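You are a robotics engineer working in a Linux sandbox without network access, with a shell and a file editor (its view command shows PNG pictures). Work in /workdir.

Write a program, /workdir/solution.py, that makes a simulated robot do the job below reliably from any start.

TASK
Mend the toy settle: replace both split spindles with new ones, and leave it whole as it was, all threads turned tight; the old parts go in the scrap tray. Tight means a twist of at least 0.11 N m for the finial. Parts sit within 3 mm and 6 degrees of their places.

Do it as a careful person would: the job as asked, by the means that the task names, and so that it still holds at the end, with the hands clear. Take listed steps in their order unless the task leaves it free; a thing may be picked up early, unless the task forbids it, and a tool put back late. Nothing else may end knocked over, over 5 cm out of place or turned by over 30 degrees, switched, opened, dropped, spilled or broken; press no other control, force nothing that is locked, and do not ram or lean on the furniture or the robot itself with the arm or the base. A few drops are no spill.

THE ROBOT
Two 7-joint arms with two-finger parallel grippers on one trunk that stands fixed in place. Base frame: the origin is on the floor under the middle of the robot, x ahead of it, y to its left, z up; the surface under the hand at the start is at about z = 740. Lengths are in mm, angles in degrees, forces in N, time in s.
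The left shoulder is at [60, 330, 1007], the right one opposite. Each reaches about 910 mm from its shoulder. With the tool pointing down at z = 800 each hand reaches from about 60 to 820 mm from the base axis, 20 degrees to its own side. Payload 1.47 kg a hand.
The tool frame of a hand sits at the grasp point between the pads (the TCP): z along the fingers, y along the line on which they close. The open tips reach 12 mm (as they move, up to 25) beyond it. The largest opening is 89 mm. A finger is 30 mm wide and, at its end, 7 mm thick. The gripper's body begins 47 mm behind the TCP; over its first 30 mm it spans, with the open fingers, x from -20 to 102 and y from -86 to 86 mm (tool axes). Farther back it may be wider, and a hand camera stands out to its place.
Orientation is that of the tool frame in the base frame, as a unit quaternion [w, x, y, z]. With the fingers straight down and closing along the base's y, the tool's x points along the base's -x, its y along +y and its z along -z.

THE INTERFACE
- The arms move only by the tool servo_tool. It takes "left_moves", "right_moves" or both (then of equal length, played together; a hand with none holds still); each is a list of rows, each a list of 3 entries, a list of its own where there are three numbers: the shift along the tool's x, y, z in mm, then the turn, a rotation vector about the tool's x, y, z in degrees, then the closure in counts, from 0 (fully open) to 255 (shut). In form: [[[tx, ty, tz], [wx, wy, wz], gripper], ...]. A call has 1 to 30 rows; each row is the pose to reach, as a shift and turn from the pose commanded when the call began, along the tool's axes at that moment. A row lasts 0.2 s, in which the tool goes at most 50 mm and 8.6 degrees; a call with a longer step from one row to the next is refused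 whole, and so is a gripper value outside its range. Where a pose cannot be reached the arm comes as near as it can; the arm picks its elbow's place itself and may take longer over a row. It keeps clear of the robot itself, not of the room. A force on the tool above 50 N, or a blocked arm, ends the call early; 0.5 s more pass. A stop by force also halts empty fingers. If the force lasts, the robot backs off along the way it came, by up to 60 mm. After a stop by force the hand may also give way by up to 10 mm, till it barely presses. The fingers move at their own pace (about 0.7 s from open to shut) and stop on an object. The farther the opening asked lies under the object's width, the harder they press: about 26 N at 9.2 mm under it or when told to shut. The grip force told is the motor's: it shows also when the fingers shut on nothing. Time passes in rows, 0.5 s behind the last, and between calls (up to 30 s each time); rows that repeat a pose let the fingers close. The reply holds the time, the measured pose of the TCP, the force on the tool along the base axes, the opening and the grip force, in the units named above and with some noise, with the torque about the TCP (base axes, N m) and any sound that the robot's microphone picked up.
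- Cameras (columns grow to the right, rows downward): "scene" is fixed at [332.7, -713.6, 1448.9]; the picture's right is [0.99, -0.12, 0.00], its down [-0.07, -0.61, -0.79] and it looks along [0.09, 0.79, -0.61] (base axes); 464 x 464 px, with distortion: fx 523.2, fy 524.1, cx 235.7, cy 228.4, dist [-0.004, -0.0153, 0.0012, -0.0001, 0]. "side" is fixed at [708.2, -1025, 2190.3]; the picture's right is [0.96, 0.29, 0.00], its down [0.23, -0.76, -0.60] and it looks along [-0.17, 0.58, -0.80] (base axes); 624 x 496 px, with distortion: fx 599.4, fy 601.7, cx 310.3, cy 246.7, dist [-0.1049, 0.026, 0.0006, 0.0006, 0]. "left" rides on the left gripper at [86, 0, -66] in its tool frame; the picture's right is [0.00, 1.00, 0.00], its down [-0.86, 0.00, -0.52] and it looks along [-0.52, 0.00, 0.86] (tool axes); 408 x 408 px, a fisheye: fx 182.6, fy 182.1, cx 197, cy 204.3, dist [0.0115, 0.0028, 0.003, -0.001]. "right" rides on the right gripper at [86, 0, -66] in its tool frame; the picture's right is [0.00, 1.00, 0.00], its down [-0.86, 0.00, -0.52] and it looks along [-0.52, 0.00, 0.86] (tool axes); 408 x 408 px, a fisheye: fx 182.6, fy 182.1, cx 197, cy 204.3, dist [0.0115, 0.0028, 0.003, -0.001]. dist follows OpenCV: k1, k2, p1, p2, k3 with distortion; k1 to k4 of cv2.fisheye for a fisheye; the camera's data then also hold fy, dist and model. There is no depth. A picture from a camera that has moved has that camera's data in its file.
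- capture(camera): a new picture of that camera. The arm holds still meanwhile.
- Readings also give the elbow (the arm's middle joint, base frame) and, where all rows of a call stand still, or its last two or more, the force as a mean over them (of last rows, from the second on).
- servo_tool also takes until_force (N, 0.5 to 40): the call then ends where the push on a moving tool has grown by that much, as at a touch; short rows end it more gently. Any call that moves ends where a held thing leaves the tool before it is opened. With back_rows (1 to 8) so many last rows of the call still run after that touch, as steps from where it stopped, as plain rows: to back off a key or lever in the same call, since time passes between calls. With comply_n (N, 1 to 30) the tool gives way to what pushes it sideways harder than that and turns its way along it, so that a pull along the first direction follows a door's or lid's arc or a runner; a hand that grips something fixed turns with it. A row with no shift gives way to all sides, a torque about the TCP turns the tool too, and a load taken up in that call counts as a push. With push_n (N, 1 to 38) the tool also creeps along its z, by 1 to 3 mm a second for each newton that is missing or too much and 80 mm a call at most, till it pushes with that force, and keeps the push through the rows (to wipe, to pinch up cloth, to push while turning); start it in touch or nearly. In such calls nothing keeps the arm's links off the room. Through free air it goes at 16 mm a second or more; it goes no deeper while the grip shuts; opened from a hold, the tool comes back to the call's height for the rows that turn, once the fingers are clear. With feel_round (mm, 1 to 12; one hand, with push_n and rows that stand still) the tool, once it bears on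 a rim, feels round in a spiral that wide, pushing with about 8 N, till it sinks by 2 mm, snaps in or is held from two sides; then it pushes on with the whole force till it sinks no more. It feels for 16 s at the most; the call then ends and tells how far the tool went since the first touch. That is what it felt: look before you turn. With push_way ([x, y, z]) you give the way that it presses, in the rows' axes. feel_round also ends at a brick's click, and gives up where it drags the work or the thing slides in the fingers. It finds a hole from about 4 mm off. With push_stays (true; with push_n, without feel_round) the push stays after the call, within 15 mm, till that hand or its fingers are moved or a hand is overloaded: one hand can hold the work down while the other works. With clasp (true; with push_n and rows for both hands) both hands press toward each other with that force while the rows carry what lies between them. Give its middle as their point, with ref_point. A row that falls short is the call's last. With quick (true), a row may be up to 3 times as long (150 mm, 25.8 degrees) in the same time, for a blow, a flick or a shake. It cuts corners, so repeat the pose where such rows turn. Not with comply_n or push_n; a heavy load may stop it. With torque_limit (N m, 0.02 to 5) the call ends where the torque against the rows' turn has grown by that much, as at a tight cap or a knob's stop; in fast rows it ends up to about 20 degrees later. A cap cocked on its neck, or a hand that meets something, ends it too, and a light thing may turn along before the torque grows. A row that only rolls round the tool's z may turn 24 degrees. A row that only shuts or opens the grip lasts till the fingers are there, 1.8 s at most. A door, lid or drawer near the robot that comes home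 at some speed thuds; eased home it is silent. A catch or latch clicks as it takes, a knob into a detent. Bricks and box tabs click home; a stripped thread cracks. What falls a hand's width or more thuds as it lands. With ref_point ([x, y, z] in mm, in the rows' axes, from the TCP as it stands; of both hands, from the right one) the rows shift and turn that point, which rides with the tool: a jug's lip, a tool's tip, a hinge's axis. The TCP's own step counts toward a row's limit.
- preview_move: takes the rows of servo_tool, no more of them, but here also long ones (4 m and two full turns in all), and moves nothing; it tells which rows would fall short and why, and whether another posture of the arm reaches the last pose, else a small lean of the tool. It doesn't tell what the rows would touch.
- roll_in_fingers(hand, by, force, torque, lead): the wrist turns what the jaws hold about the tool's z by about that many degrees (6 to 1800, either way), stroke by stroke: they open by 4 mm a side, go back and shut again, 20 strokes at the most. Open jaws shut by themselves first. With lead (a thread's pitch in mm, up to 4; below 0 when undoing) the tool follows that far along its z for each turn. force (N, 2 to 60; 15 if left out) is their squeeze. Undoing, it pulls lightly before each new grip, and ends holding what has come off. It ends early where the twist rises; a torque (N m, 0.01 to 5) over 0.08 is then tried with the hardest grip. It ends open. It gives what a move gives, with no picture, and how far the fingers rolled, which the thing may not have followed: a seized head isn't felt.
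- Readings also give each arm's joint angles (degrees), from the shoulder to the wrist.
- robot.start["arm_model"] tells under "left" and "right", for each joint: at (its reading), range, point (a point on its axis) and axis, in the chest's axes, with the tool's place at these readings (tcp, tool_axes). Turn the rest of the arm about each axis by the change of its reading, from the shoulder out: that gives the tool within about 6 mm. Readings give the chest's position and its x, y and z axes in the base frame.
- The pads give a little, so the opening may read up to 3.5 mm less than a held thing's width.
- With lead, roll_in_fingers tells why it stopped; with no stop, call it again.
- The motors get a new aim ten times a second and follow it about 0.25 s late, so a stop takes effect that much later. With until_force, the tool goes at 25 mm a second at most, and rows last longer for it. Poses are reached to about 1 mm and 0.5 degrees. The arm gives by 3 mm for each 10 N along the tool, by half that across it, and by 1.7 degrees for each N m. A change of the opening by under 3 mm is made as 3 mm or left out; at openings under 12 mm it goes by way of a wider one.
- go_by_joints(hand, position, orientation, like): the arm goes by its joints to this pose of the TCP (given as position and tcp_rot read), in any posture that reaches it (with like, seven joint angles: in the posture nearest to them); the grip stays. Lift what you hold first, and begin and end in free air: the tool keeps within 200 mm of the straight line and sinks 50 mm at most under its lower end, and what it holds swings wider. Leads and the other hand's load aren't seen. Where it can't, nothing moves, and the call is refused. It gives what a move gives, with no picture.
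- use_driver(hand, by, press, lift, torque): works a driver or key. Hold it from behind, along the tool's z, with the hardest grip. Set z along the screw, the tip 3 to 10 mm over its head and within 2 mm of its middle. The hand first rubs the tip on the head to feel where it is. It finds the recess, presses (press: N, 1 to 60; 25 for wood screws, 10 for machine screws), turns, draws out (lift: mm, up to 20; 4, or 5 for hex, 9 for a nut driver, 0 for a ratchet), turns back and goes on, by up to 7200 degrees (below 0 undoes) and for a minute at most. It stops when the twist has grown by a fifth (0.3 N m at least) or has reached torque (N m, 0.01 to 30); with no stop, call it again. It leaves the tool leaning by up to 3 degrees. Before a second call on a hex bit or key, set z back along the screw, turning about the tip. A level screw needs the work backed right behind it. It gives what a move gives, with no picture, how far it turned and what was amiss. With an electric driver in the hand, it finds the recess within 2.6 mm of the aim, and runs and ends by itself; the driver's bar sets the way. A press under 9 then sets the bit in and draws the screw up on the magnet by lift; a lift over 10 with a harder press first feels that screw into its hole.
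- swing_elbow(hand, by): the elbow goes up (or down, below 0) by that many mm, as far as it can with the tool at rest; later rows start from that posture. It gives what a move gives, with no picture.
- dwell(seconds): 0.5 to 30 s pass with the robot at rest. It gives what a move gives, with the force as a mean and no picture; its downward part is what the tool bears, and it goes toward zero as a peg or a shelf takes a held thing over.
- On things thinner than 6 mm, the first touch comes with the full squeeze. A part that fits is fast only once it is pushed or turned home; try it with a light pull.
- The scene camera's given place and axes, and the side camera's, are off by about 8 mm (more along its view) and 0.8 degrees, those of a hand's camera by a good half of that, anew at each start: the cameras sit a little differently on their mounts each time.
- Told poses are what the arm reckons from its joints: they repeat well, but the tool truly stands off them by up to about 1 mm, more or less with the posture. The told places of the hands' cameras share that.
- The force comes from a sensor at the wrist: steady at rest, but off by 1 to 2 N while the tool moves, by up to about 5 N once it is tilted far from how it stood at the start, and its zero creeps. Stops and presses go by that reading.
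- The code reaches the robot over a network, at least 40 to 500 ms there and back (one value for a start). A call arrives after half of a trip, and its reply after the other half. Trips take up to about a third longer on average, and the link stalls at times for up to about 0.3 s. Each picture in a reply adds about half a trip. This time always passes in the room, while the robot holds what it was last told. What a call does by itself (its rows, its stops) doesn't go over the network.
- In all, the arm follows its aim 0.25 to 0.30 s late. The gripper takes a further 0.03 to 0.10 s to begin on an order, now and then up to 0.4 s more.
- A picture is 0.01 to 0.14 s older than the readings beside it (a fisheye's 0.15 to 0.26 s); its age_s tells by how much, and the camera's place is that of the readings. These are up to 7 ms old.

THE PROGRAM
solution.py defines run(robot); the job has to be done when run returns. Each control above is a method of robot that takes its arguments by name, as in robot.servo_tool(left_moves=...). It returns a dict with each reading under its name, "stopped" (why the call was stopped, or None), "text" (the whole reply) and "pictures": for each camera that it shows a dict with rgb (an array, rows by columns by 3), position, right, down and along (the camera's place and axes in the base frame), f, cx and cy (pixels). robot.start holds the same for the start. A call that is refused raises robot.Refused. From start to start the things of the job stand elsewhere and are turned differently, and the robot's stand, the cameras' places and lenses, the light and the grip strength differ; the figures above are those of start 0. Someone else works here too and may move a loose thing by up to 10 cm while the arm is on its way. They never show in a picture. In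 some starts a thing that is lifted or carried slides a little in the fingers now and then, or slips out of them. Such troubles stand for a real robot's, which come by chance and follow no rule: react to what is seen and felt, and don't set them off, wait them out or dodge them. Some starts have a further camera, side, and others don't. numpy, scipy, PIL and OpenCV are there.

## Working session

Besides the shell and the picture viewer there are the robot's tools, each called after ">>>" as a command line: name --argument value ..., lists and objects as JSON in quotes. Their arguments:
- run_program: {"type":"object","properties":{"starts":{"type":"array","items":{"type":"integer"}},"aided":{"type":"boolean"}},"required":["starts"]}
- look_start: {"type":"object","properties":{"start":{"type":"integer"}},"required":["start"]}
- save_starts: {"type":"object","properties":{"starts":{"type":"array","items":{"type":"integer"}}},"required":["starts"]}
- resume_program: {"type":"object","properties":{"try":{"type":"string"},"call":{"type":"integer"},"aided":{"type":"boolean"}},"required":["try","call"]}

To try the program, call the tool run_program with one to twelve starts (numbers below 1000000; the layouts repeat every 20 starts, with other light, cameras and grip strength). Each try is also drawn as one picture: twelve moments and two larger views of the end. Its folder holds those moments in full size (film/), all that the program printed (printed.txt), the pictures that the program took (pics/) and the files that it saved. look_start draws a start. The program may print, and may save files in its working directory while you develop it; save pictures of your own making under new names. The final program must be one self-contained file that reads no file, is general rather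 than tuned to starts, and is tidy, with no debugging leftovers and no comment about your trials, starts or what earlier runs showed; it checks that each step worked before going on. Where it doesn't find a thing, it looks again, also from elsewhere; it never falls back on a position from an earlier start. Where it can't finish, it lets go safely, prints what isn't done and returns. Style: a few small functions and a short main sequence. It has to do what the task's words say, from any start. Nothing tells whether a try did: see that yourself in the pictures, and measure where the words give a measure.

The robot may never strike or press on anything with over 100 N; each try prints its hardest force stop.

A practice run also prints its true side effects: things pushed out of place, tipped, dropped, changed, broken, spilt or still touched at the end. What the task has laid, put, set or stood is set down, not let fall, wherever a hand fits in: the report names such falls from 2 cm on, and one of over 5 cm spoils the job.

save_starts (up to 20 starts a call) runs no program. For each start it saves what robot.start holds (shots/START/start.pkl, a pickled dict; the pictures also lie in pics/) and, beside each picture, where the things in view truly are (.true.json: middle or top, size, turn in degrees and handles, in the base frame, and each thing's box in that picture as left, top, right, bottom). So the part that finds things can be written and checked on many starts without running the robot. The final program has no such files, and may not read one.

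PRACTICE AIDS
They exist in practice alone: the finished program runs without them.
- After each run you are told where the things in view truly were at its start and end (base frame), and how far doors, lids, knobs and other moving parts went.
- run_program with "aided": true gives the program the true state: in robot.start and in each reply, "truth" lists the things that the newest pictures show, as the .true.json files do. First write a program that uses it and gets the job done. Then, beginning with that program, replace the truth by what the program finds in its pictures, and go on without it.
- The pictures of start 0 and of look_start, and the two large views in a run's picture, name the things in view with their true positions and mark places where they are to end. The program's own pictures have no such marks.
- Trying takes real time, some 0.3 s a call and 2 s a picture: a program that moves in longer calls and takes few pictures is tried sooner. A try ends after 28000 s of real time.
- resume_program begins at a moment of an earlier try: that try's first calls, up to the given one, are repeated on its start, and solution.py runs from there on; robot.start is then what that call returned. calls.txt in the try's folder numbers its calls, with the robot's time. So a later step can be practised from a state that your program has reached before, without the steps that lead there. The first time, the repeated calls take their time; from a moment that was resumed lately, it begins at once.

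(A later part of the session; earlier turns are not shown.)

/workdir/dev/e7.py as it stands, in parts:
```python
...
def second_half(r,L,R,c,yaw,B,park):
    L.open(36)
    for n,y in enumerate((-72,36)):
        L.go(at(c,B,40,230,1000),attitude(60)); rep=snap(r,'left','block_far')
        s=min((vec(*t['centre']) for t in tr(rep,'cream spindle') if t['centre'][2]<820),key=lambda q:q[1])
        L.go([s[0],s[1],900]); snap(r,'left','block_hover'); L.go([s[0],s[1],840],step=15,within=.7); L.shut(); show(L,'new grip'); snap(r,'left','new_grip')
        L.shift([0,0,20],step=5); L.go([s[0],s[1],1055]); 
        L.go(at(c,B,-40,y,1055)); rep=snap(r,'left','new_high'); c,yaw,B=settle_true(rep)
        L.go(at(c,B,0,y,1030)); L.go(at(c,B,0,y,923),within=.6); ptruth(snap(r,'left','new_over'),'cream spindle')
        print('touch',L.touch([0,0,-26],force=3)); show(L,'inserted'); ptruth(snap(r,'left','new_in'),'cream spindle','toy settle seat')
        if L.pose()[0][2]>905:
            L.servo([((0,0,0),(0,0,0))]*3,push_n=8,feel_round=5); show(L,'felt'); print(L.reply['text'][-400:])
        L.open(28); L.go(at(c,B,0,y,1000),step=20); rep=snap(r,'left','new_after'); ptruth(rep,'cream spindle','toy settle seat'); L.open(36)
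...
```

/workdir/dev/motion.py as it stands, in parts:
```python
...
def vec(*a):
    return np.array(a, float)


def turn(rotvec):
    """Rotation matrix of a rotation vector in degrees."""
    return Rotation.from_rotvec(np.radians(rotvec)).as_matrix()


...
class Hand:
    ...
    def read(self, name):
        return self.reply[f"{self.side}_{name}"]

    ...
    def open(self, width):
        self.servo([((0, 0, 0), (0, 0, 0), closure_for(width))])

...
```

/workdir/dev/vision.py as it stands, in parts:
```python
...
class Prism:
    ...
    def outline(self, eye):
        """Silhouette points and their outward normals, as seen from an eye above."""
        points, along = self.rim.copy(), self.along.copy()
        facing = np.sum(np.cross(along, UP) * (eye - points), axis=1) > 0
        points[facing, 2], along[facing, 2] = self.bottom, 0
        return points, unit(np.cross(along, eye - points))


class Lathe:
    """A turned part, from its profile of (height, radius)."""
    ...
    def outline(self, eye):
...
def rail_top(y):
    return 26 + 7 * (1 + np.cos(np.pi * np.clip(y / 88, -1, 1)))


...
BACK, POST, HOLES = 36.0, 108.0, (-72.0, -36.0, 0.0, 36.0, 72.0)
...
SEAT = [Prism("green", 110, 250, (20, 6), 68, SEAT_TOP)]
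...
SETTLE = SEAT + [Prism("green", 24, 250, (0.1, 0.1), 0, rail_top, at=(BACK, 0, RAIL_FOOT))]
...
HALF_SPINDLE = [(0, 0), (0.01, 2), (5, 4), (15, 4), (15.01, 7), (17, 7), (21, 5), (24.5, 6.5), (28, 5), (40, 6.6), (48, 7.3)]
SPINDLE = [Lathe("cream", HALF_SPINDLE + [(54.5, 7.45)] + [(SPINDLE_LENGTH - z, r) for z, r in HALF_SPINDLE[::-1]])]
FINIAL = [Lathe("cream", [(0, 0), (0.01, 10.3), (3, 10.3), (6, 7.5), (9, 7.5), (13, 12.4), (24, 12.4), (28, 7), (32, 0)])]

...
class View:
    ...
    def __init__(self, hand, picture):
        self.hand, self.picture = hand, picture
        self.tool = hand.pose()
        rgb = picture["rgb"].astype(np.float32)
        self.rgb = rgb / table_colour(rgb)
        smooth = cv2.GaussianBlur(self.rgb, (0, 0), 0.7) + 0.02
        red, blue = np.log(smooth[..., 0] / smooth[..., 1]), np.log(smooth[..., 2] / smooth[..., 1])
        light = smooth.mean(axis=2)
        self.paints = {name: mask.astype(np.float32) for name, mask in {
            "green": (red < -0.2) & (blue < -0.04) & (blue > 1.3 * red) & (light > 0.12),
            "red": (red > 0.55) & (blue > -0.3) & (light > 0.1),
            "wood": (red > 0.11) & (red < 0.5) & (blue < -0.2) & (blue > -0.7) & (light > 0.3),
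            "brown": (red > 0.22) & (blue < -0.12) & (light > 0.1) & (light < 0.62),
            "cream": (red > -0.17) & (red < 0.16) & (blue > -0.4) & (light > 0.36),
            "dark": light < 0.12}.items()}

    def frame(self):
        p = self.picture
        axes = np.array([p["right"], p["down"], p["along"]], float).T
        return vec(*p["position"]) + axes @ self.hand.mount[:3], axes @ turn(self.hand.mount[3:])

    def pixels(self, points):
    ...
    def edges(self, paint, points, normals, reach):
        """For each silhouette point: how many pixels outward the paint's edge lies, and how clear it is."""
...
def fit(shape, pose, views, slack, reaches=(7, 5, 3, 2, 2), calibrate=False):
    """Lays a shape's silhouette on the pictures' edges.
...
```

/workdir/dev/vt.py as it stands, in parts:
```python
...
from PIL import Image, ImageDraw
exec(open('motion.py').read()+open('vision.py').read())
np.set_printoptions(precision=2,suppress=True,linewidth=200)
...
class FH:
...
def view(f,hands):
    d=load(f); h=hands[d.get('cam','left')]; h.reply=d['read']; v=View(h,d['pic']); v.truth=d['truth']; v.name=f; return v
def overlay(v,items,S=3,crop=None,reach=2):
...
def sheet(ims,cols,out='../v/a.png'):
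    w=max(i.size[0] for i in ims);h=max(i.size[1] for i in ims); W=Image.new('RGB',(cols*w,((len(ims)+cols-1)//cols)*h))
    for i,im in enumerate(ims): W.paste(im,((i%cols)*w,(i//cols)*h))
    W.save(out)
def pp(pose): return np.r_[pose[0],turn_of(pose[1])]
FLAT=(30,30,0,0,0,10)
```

View /workdir/v/m.png

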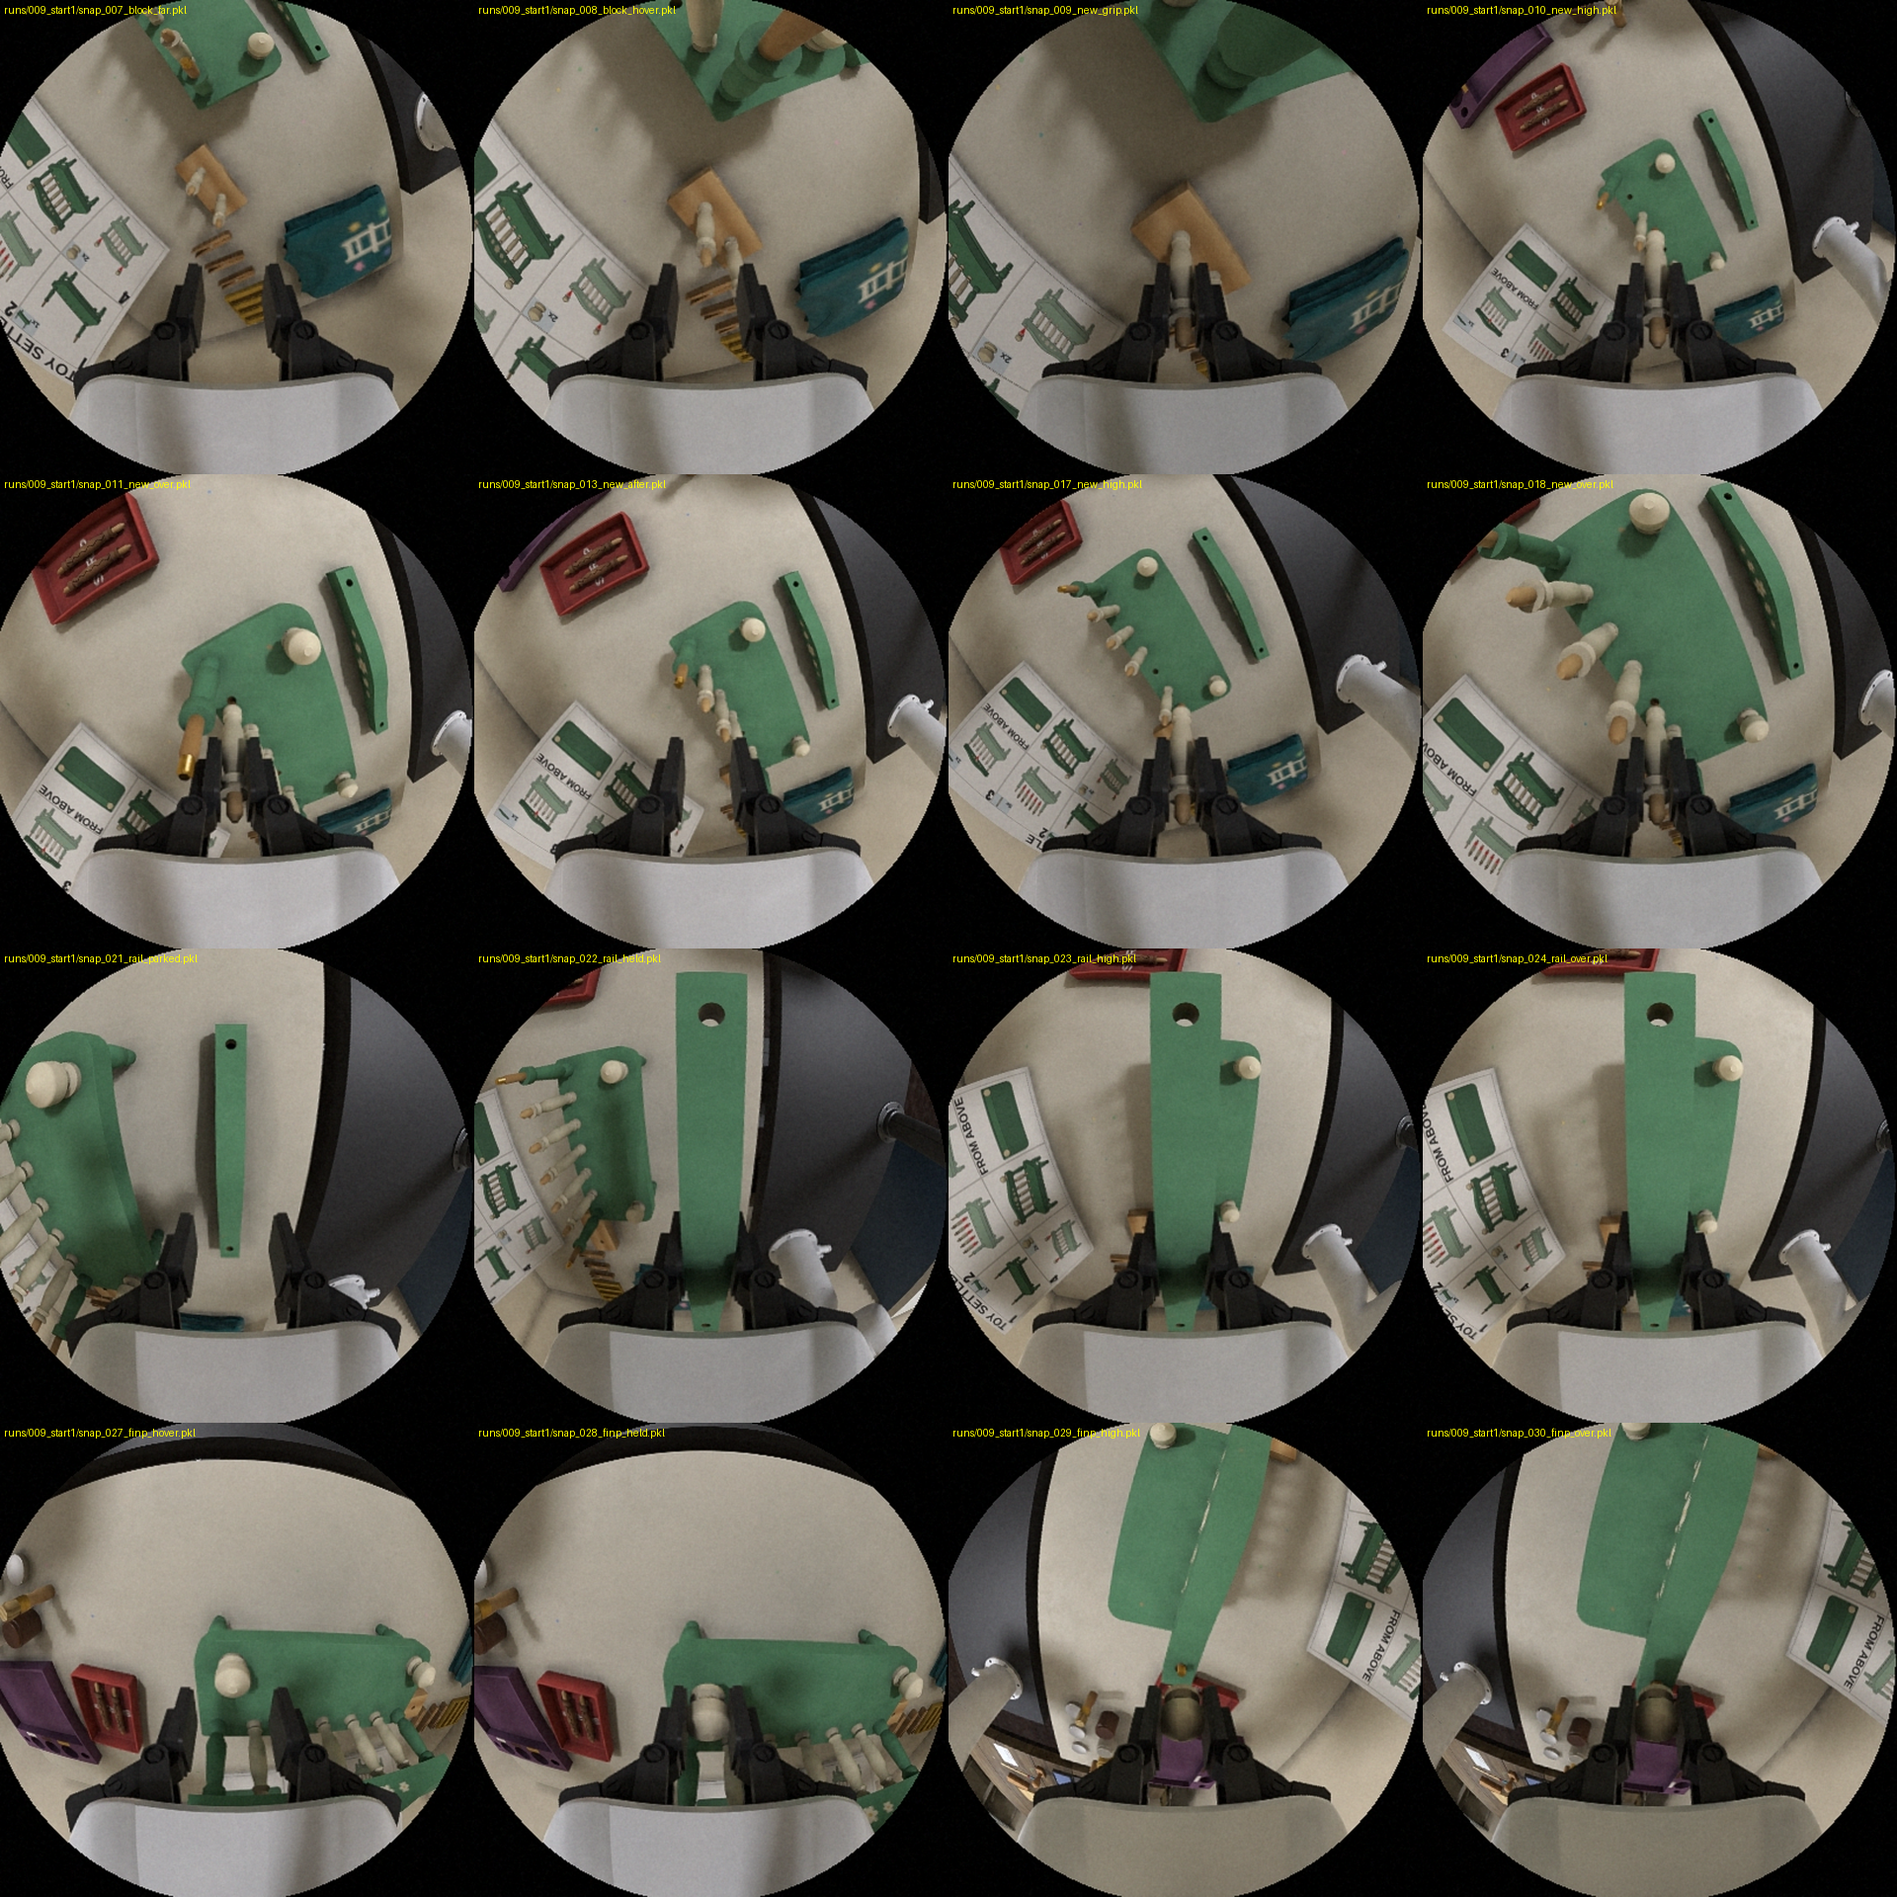

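```bash
cd /workdir/dev; cat >> vt.py <<'E'
def true_settle(T):
    s=[t for t in T if t['name']=='toy settle seat']
    if not s: return None
    P=np.array([t['centre'][:2] for t in T if ('spindle' in t['name'] and 'block' not in t['name'] and abs(t['centre'][2]-867)<1.5 and t['tilt']==0)])
    s=s[0]; yaw=s['yaw']+90; B=turn([0,0,yaw]); c=np.array(s['centre'][:2]+[740.])
    if len(P):
        k=np.round((P-c[:2])@B[:2,1]/36)*36
        c[:2]=np.mean(np.vstack([P-k[:,None]*B[:2,1]-36*B[:2,0],c[:2]]),0)
    return c,B
def calib(files,H,shape=None,verbose=True):
    V=[view(f,H) for f in files]; pose=true_settle(V[0].truth)
    for i in range(2): pose,sh=fit(shape or SETTLE,pose,V,FLAT,calibrate=True)
    if verbose: print(pp(pose),round(sh,2),V[0].hand.mount)
    return V,pose
def G(p): return sorted(glob.glob('../runs/'+p))
E
cat > t2.py <<'E'
from vt import *
H={'left':FH('left'),'right':FH('right')}
ims=[]
for fs in (G('008*/snap_00[1-4]_cal*'),G('008*/snap_00[6-9]_cal*')):
    V,pose=calib(fs,H)
    for v in V: q,s=fit(SETTLE,pose,[v],FLAT); print('  ',pp(q),s)
    ims+=[overlay(v,[(SETTLE,pose)],crop=(40,0,370,330)) for v in V[:2]]
sheet(ims,2)
for f in G('008*/snap_0[12]*')+G('009*/snap*'):
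    v=view(f,H); t=true_settle(v.truth)
    if t is None: continue
    on=any(x['name']=='crest rail' and x['centre'][2]==928 for x in v.truth)
    q,s=fit(SETTLE if on else SEAT,t,[v],(5,5,0,0,0,3)); print(f[8:],v.hand.side[0],(pp(q)-pp(t))[[0,1,5]],round(s,2))
E
python3 t2.py
```

```text
[410.88  39.04 740.     0.     0.    -0.25] 0.59 [-0.14  1.57  8.28 -0.32  0.38  0.23]
   [410.83  39.18 740.     0.     0.    -0.22] 0.7520128824476651
   [410.89  39.06 740.     0.     0.    -0.28] 0.5362318840579711
   [410.77  38.7  740.     0.     0.    -0.18] 0.5249597423510467
   [410.95  38.96 740.     0.     0.    -0.29] 0.5442834138486312
[410.23  38.83 740.    -0.    -0.    -0.23] 0.61 [-2.06  0.23 -3.13 -0.   -0.1  -0.01]
   [410.22  38.93 740.    -0.    -0.    -0.14] 0.750402576489533
   [410.24  38.86 740.    -0.    -0.    -0.29] 0.5185185185185185
   [410.25  38.7  740.    -0.    -0.    -0.25] 0.5813204508856683
   [410.16  38.75 740.    -0.    -0.    -0.32] 0.571658615136876
008_start1/snap_010_fin_hover.pkl l [ 0.46 -0.88 -0.23] 0.73
008_start1/snap_011_fin_at.pkl l [ 0.49 -0.96 -0.22] 0.72
008_start1/snap_012_fin_off.pkl l [ 0.71 -0.19 -0.51] 0.55
008_start1/snap_013_fin_low.pkl l [-0.81 -0.5  -0.39] 0.44
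008_start1/snap_014_fin_hover.pkl l [-0.75 -1.42 -0.33] 0.73
008_start1/snap_015_fin_at.pkl l [-0.23 -0.77 -0.31] 0.7
008_start1/snap_016_fin_off.pkl l [-0.52 -0.98 -0.31] 0.49
008_start1/snap_017_fin_low.pkl l [-1.47 -1.08 -0.14] 0.42
008_start1/snap_018_rail_hover.pkl l [-0.1  -0.66 -0.28] 0.6
008_start1/snap_019_rail_grip.pkl l [-0.48 -0.55 -0.4 ] 0.5
008_start1/snap_020_railparked.pkl l [-1.48 -1.09 -0.49] 0.62
008_start1/snap_021_old_hover.pkl r [-0.13 -0.4  -0.33] 0.82
008_start1/snap_022_old_near.pkl r [ 0.09 -0.12 -0.32] 0.37
008_start1/snap_023_old_held.pkl r [ 0.2   0.21 -0.47] 0.25
009_start1/snap_000_tray_hover.pkl r [  2.18 -10.74  -0.39] 0.45
009_start1/snap_001_tray_after.pkl r [ 1.57 -0.34 -0.23] 0.46
009_start1/snap_002_old_hover.pkl r [ 0.77 -1.62 -0.22] 0.82
009_start1/snap_003_old_near.pkl r [ 0.72 -0.45 -0.31] 0.48
009_start1/snap_004_old_held.pkl r [ 0.19 -0.5  -0.35] 0.37
009_start1/snap_005_tray_hover.pkl r [  1.62 -10.63  -0.29] 0.45
009_start1/snap_006_tray_after.pkl r [ 1.64 -8.74 -0.2 ] 0.46
009_start1/snap_007_block_far.pkl l [-0.53 -0.53 -0.44] 0.82
009_start1/snap_008_block_hover.pkl l [-1.07 -1.01 -0.52] 0.93
009_start1/snap_009_new_grip.pkl l [-0.02 -0.73 -0.3 ] 0.95
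009_start1/snap_010_new_high.pkl l [ 0.34 -0.69 -0.35] 0.66
009_start1/snap_011_new_over.pkl l [ 0.17 -1.12 -0.27] 0.58
009_start1/snap_012_new_in.pkl l [ 0.23 -1.3  -0.23] 0.59
009_start1/snap_013_new_after.pkl l [ 0.27 -1.14 -0.31] 0.6
009_start1/snap_014_block_far.pkl l [-0.52 -1.07 -0.39] 0.8
009_start1/snap_015_block_hover.pkl l [-0.36 -0.24 -0.21] 0.78
009_start1/snap_016_new_grip.pkl l [-0.09  1.01 -0.14] 0.73
009_start1/snap_017_new_high.pkl l [ 0.16 -0.17 -0.34] 0.74
009_start1/snap_018_new_over.pkl l [ 0.31 -0.45 -0.29] 0.63
009_start1/snap_019_new_in.pkl l [ 0.   -0.56 -0.28] 0.62
009_start1/snap_020_new_after.pkl l [ 0.34 -0.42 -0.28] 0.65
009_start1/snap_021_rail_parked.pkl l [-0.61 -1.33 -0.56] 0.57
009_start1/snap_022_rail_held.pkl l [-0.38 -1.48 -0.52] 0.72
009_start1/snap_023_rail_high.pkl l [ 0.35 -1.29 -0.31] 0.36
009_start1/snap_024_rail_over.pkl l [ 0.46 -0.63 -0.29] 0.35
009_start1/snap_025_rail_down.pkl l [ 0.18 -1.25 -0.4 ] 0.48
009_start1/snap_026_rail_after.pkl l [-0.1  -0.53 -0.33] 0.69
009_start1/snap_027_finp_hover.pkl l [ 0.14 -0.95 -0.37] 0.48
009_start1/snap_028_finp_held.pkl l [-0.35 -0.75 -0.43] 0.42
009_start1/snap_029_finp_high.pkl l [ 0.64 -0.5  -0.48] 0.52
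009_start1/snap_030_finp_over.pkl l [ 0.87 -0.52 -0.66] 0.47
009_start1/snap_031_finp_on.pkl l [ 0.86 -0.61 -0.74] 0.44
009_start1/snap_032_finp_1.pkl l [-0.02 -0.73 -0.46] 0.71
009_start1/snap_033_finp_6.pkl l [ 1.02 -0.45 -0.29] 0.44
009_start1/snap_034_finp_done.pkl l [ 0.74 -0.64 -0.1 ] 0.6
009_start1/snap_035_finp_hover.pkl l [-0.87 -0.76  0.14] 0.5
009_start1/snap_036_finp_held.pkl l [-1.07 -1.16  0.1 ] 0.45
009_start1/snap_037_finp_high.pkl l [-0.36 -1.56 -0.12] 0.49
009_start1/snap_038_finp_over.pkl l [-0.28 -1.14 -0.22] 0.52
009_start1/snap_039_finp_on.pkl l [-0.27 -1.34 -0.19] 0.52
009_start1/snap_040_finp_1.pkl l [-0.43 -0.91 -0.03] 0.73
009_start1/snap_041_finp_6.pkl l [-0.04 -0.82 -0.61] 0.41
009_start1/snap_042_finp_done.pkl l [ 0.08 -0.81 -0.78] 0.57
```

View /workdir/v/a.png

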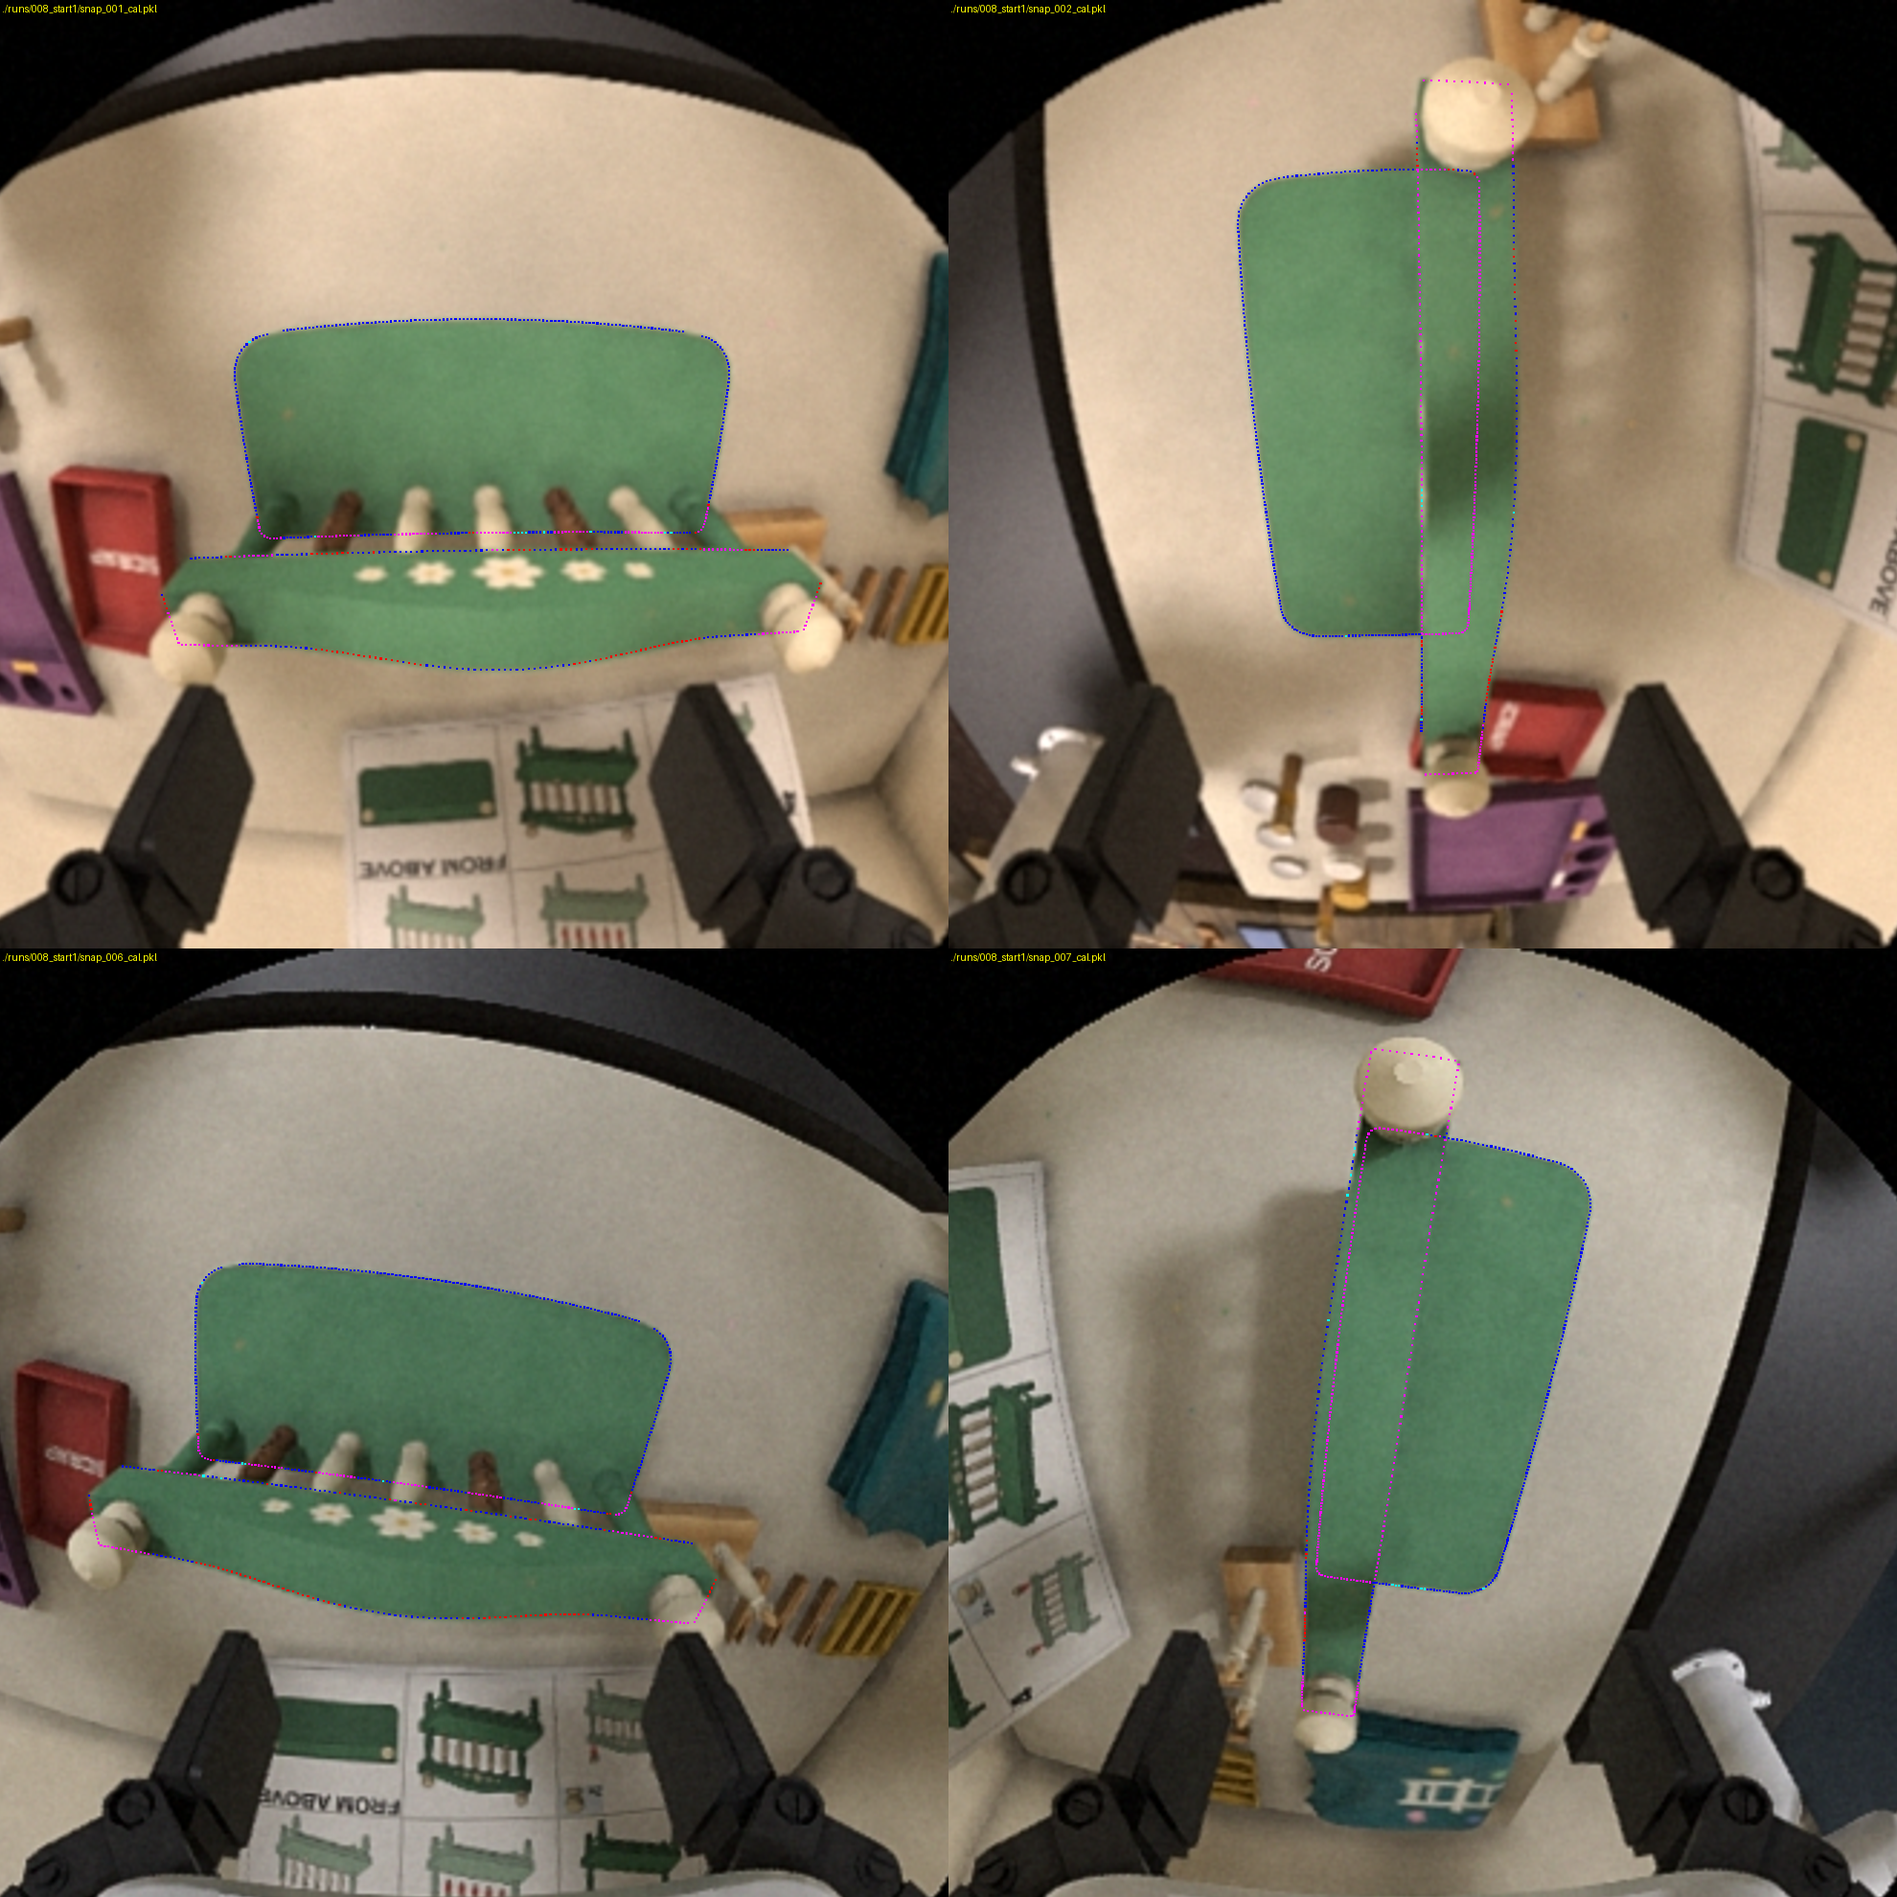

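```bash
cd /workdir/dev; cat >> vt.py <<'E'
def zoom(v,items,centre,half=30,S=8,**k):
    u,w=v.pixels(np.array([centre],float)); u,w=int(u[0]),int(w[0])
    return overlay(v,items,S=S,crop=(u-half,w-half,u+half,w+half),**k)
def things(v,name): return [t for t in v.truth if t['name']==name]
I3=np.eye(3)
def cal8():
    H={'left':FH('left'),'right':FH('right')}
    for fs in (G('008*/snap_00[1-4]_cal*'),G('008*/snap_00[6-9]_cal*')): calib(fs,H,verbose=False)
    return H
E
cat > t3.py <<'E'
from vt import *
H=cal8(); ims=[]
for f,k in (('009*/snap_021*',-1),('009*/snap_018*',-1),('009*/snap_018*',1),('009*/snap_011*',-1),('009*/snap_027*',-1),('009*/snap_027*',1),('009*/snap_035*',1),('008*/snap_020*',-1)):
    v=view(G(f)[0],H); c=sorted([t['centre'] for t in things(v,'finial') if t['centre'][2]<900],key=lambda c:-k*c[1])[0]
    p=(vec(c[0],c[1]-0.8,828),I3); q,s=fit(FINIAL,p,[v],(3,3,0,0,0,0),reaches=(4,3,2)); print(f,pp(q)-pp(p),s)
    ims.append(zoom(v,[(FINIAL,q)],q[0]+[0,0,16]))
for f in ('009*/snap_028*','009*/snap_036*','008*/snap_013*','008*/snap_011*'):
    v=view(G(f)[0],H); t=v.tool[0]; c=min([vec(*x['centre']) for x in things(v,'finial')],key=lambda c:np.linalg.norm(c-t))
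    p=(c-[0,0.8,16],I3); q,s=fit(FINIAL,p,[v],(3,3,0,0,0,0),reaches=(4,3,2)); print(f,pp(q)-pp(p),s)
    ims.append(zoom(v,[(FINIAL,q)],q[0]+[0,0,16]))
sheet(ims,4)
E
python3 t3.py
```

```text
009*/snap_021* [ 0.2 -1.3  0.   0.  -0.  -0. ] 0.782608695652174
009*/snap_018* [-0.03 -0.07  0.    0.   -0.    0.  ] 0.8571428571428571
009*/snap_018* [ 0.62 -0.76  0.    0.   -0.    0.  ] 0.57
009*/snap_011* [-0.45 -0.66  0.   -0.   -0.    0.  ] 0.8292682926829268
009*/snap_027* [ 0.45 -0.7   0.   -0.    0.    0.  ] 0.9148936170212766
009*/snap_027* [ 1.03  2.12  0.   -0.    0.   -0.  ] 0.4915254237288136
009*/snap_035* [-0.04  0.23  0.   -0.    0.    0.  ] 0.8645833333333334
008*/snap_020* [-0.39 -0.47 -0.   -0.    0.    0.  ] 0.9285714285714286
009*/snap_028* [ 1.12 -0.1   0.    0.    0.   -0.  ] 0.33962264150943394
009*/snap_036* [ 2.36 -0.71  0.   -0.    0.   -0.  ] 0.3584905660377358
008*/snap_013* [ 0.3  -1.25  0.    0.    0.   -0.  ] 0.38181818181818183
008*/snap_011* [-0.97 -0.58 -0.    0.   -0.   -0.  ] 0.2358490566037736
```

View /workdir/v/a.png

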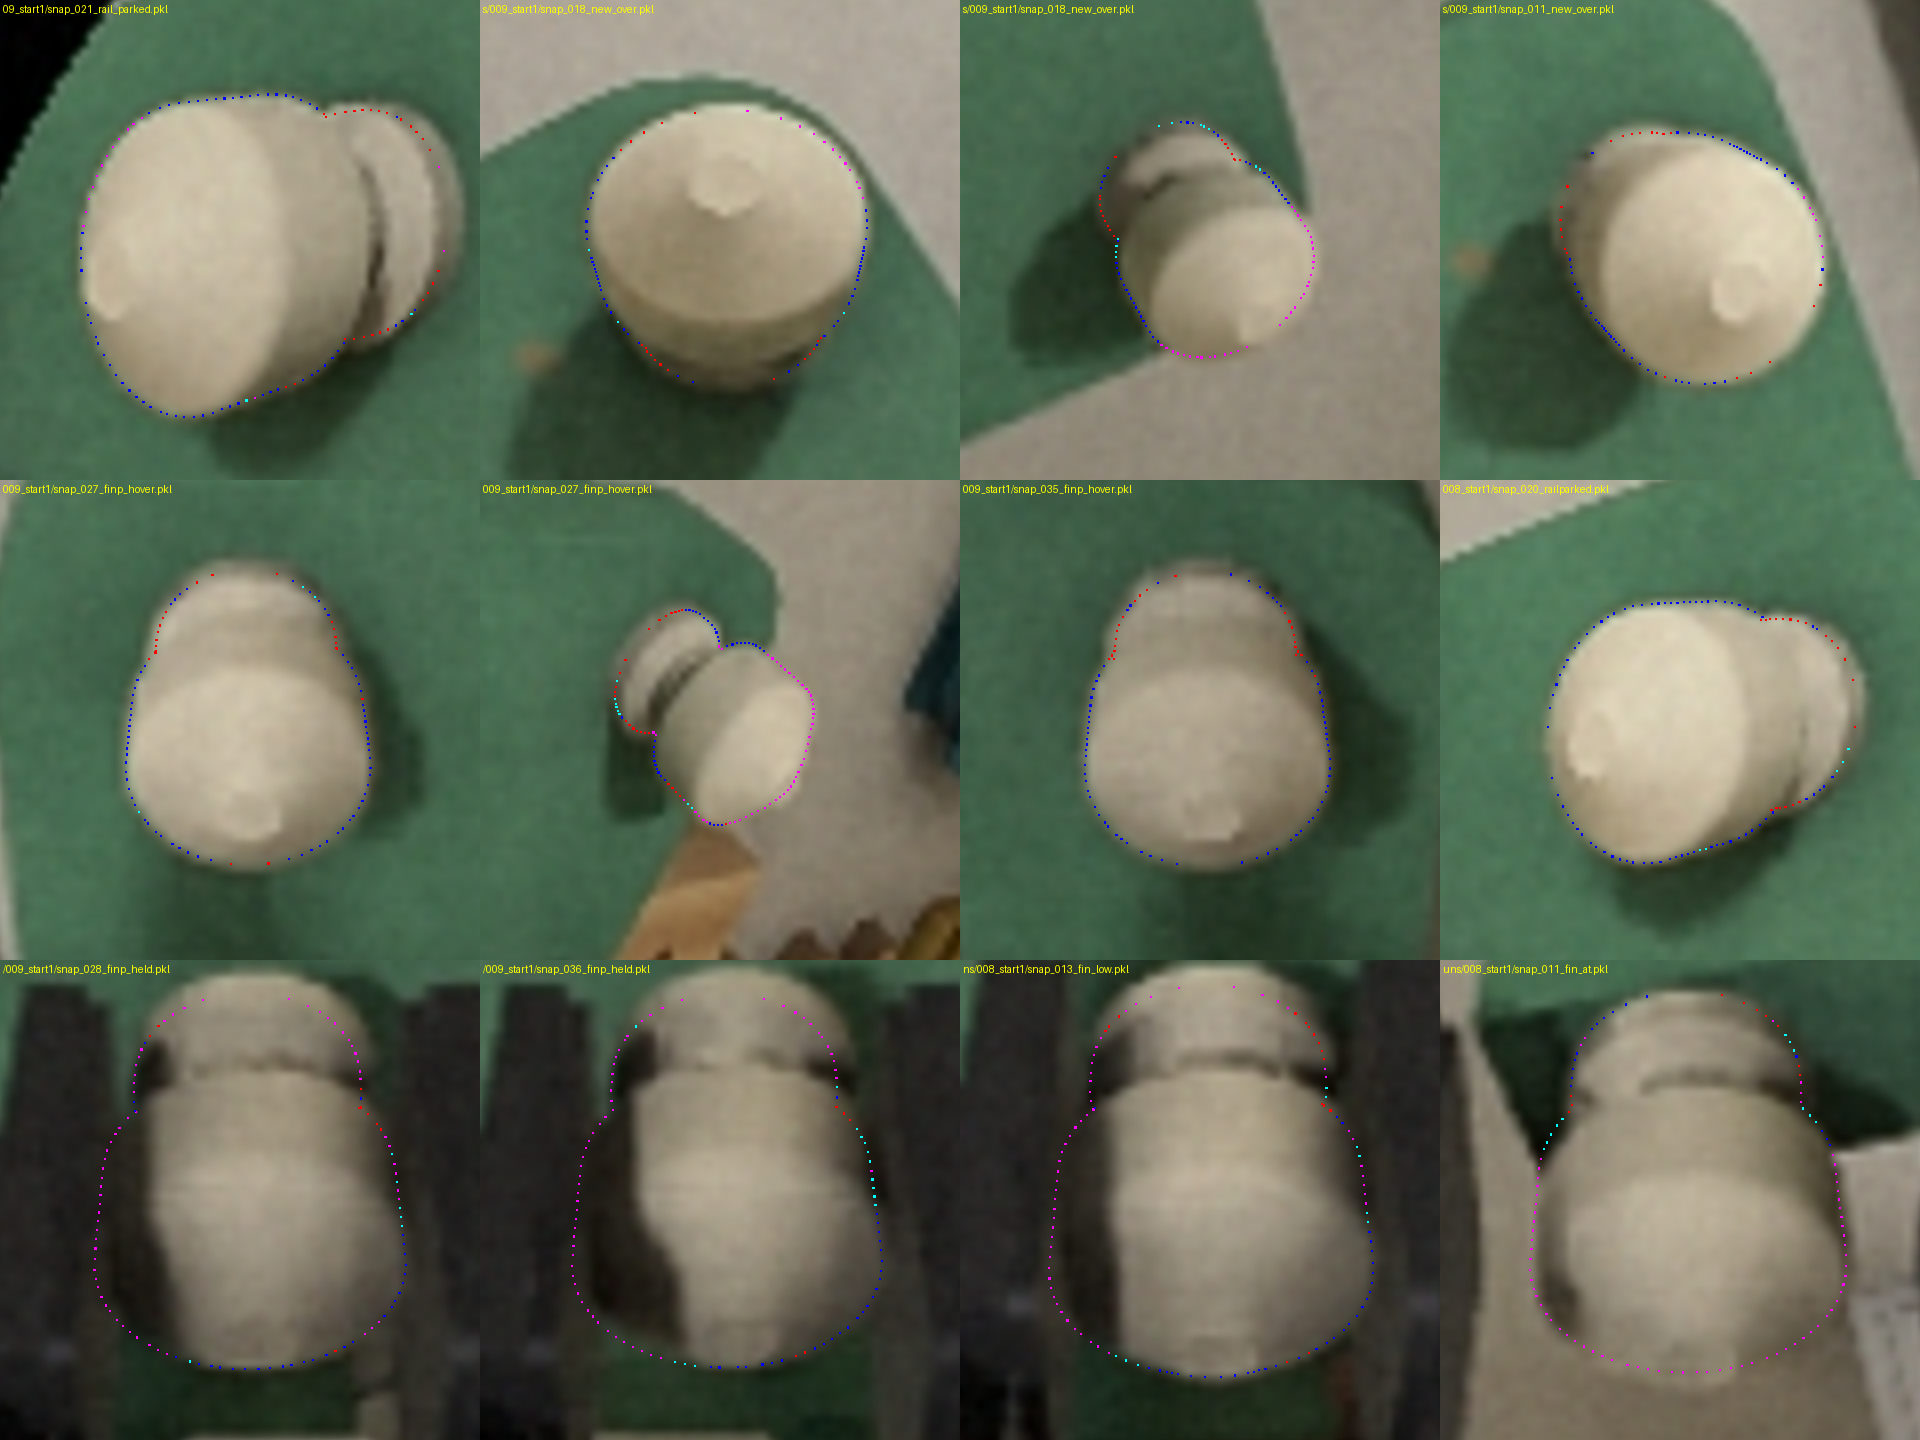

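```bash
cd /workdir/dev; python3 - <<'E'
s=open('vision.py').read()
s=s.replace('''            "dark": light < 0.12}.items()}''','''            "dark": light < 0.12}.items()}
        self.paints["bare"] = 1 - self.paints["green"]''')
s=s.replace('FINIAL = [Lathe("cream", [(0, 0), (0.01, 10.3), (3, 10.3), (6, 7.5), (9, 7.5), (13, 12.4), (24, 12.4), (28, 7), (32, 0)])]',
 'FINIAL = [Lathe("bare", [(0, 0), (0.01, 11.2), (3, 11.2), (6, 7.5), (9, 7.5), (13, 12.5), (24, 12.5), (31.99, 3), (32, 0)])]')
s=s.replace('SPINDLE = [Lathe("cream"','SPINDLE = [Lathe("bare"')
open('vision.py','w').write(s)
E
cat > t4.py <<'E'
from vt import *
H=cal8()
def resid(shape,pose,v,reach=2):
    eye=v.frame()[0]; p,A=pose; part=shape[0]
    pts,n=part.outline(A.T@(eye-p)-part.at); room=p+(pts+part.at)@A.T
    off,found,seen=v.edges(part.paint,room,n@A.T,reach)
    mm=off*np.linalg.norm(room-eye,axis=1)/v.picture['f']
    return np.c_[pts,n,mm][found]
R=[];S=[];C=[]
for f in G('008*/snap_02*')+G('009*/snap*'):
    v=view(f,H); eye=v.frame()[0]
    for t in things(v,'finial'):
        c=vec(*t['centre'])
        if c[2]==844 and np.linalg.norm(c-eye)<210:
            q,s=fit(FINIAL,(c-[0,0.8,16],I3),[v],(2,2,0,0,0,0),reaches=(4,3,2))
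            if s>0.6: R.append(resid(FINIAL,q,v))
    for t in things(v,'cream spindle'):
        c=vec(*t['centre'])
        if c[2]==867 and np.linalg.norm(c-eye)<170:
            q,s=fit(SPINDLE,(c-[0,0.8,54],I3),[v],(1,1,0,0,0,0),reaches=(2,2,2))
            if s>0.25: S.append(resid(SPINDLE,q,v))
print(len(R),len(S)); R=np.vstack(R); S=np.vstack(S)
for name,X,step in (('fin',R,1.5),('sp',S,2)):
  for z in np.arange(0,110,step):
    m=(X[:,2]>=z)&(X[:,2]<z+step)
    if m.sum()>12: 
        a=m&(X[:,5]>0.35); b=m&(X[:,5]<-0.35); c=m&~a&~b
        print(name,z,m.sum(),'r %.1f'%np.hypot(X[m,0],X[m,1]).mean(),' '.join('%s %.2f'%(k,np.median(X[w,6])) for k,w in (('down',b),('side',c),('up',a)) if w.sum()>5))
for f in G('008*/snap_00[1-46-9]*')+G('008*/snap_01[0148]*'):
    v=view(f,H); q,s=fit(SETTLE,true_settle(v.truth),[v],FLAT); C.append(resid(SETTLE[1:],q,v,3))
C=np.vstack(C); C=C[(C[:,2]>20)&(C[:,5]>0.3)]
for y in range(0,125,8):
    m=(abs(C[:,1])>=y)&(abs(C[:,1])<y+8)
    if m.sum()>3: print(y+4,m.sum(),'%.1f %.2f'%(C[m,2].mean(),np.median(C[m,6]/C[m,5])))
E
python3 t4.py
```

```text
11 7
fin 0.0 215 r 11.2 down 0.04 side -0.13
fin 1.5 30 r 11.2 side -0.03
fin 12.0 106 r 12.5 side -0.05
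fin 13.5 53 r 12.5 side 0.00
fin 15.0 33 r 12.5 side 0.02
fin 16.5 24 r 12.5 side -0.02
fin 18.0 32 r 12.5 side -0.02
fin 19.5 25 r 12.5 side -0.01
fin 21.0 33 r 12.5 side -0.01
fin 22.5 181 r 12.5 side -0.10 up -0.11
fin 24.0 69 r 12.3 up -0.01
sp 4 32 r 3.9 side -0.15
sp 14 108 r 7.0 side 0.03
sp 16 59 r 7.0 side 0.54
sp 24 49 r 6.4 side 0.81
sp 36 17 r 6.2 side 0.73
sp 38 21 r 6.5 side 0.25
sp 40 30 r 6.7 side 0.35
sp 42 28 r 6.9 side 0.32
sp 44 28 r 7.0 side 0.28
sp 46 30 r 7.2 side 0.19
sp 48 30 r 7.3 side 0.07
sp 50 25 r 7.4 side -0.01
sp 52 22 r 7.4 side -0.09
sp 54 26 r 7.4 side -0.16
sp 56 20 r 7.4 side -0.05
sp 58 20 r 7.3 side 0.02
sp 60 19 r 7.3 side 0.11
sp 62 14 r 7.1 side 0.32
4 48 39.9 -0.16
12 47 39.3 -0.04
20 44 38.3 0.12
28 44 36.8 0.52
36 47 34.9 0.75
44 48 33.0 0.97
52 48 31.0 1.17
60 49 29.2 1.08
68 52 27.7 0.72
76 48 26.7 0.40
84 51 26.1 0.20
92 52 26.0 -0.14
100 30 26.0 -0.28
108 4 26.0 -0.14
116 4 26.0 0.06
124 48 26.0 0.56
```

```bash
cd /workdir/dev; sed -i 's/np.clip(y \/ 88, -1, 1)/np.clip(y \/ 95, -1, 1)/' vision.py; cat > t5.py <<'E'
from vt import *
H=cal8(); ims=[]
for f in ('009*/snap_009*','009*/snap_010*','009*/snap_011*','009*/snap_017*','009*/snap_018*','009*/snap_012*'):
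    v=view(G(f)[0],H); t,A=v.tool
    p=(t+[0,0,-88.5],I3); ims.append(zoom(v,[(SPINDLE,p)],t+[0,0,-22],half=64,S=5))
    ims[-1]=ims[-1].crop((160,0,480,640))
v=view(G('009*/snap_021*')[0],H); q,s=fit(SEAT,true_settle(v.truth),[v],FLAT)
it=[(SPINDLE,(q[0]+q[1]@[36,y,73],I3)) for y in HOLES]
a=zoom(v,it,q[0]+[36,0,125],half=64,S=5)
v=view(G('009*/snap_018*')[0],H); q,s=fit(SEAT,true_settle(v.truth),[v],FLAT)
it=[(SPINDLE,(q[0]+q[1]@[36,y,73],I3)) for y in HOLES[:3]]
b=zoom(v,it,q[0]+[36,-20,135],half=64,S=5)
v=view(G('009*/snap_027*')[0],H); q,s=fit(SEAT,true_settle(v.truth),[v],FLAT)
it=[(SPINDLE,(q[0]+q[1]@[36,y,73],I3)) for y in HOLES]
c=zoom(v,it,q[0]+[36,-20,125],half=64,S=5)
W=Image.new('RGB',(1920,1280))
for i,im in enumerate(ims): W.paste(im,(320*i,0))
for i,im in enumerate((a,b,c)): W.paste(im,(640*i,640))
W.save('../v/a.png')
E
python3 t5.py
```

```text
(no output)
```

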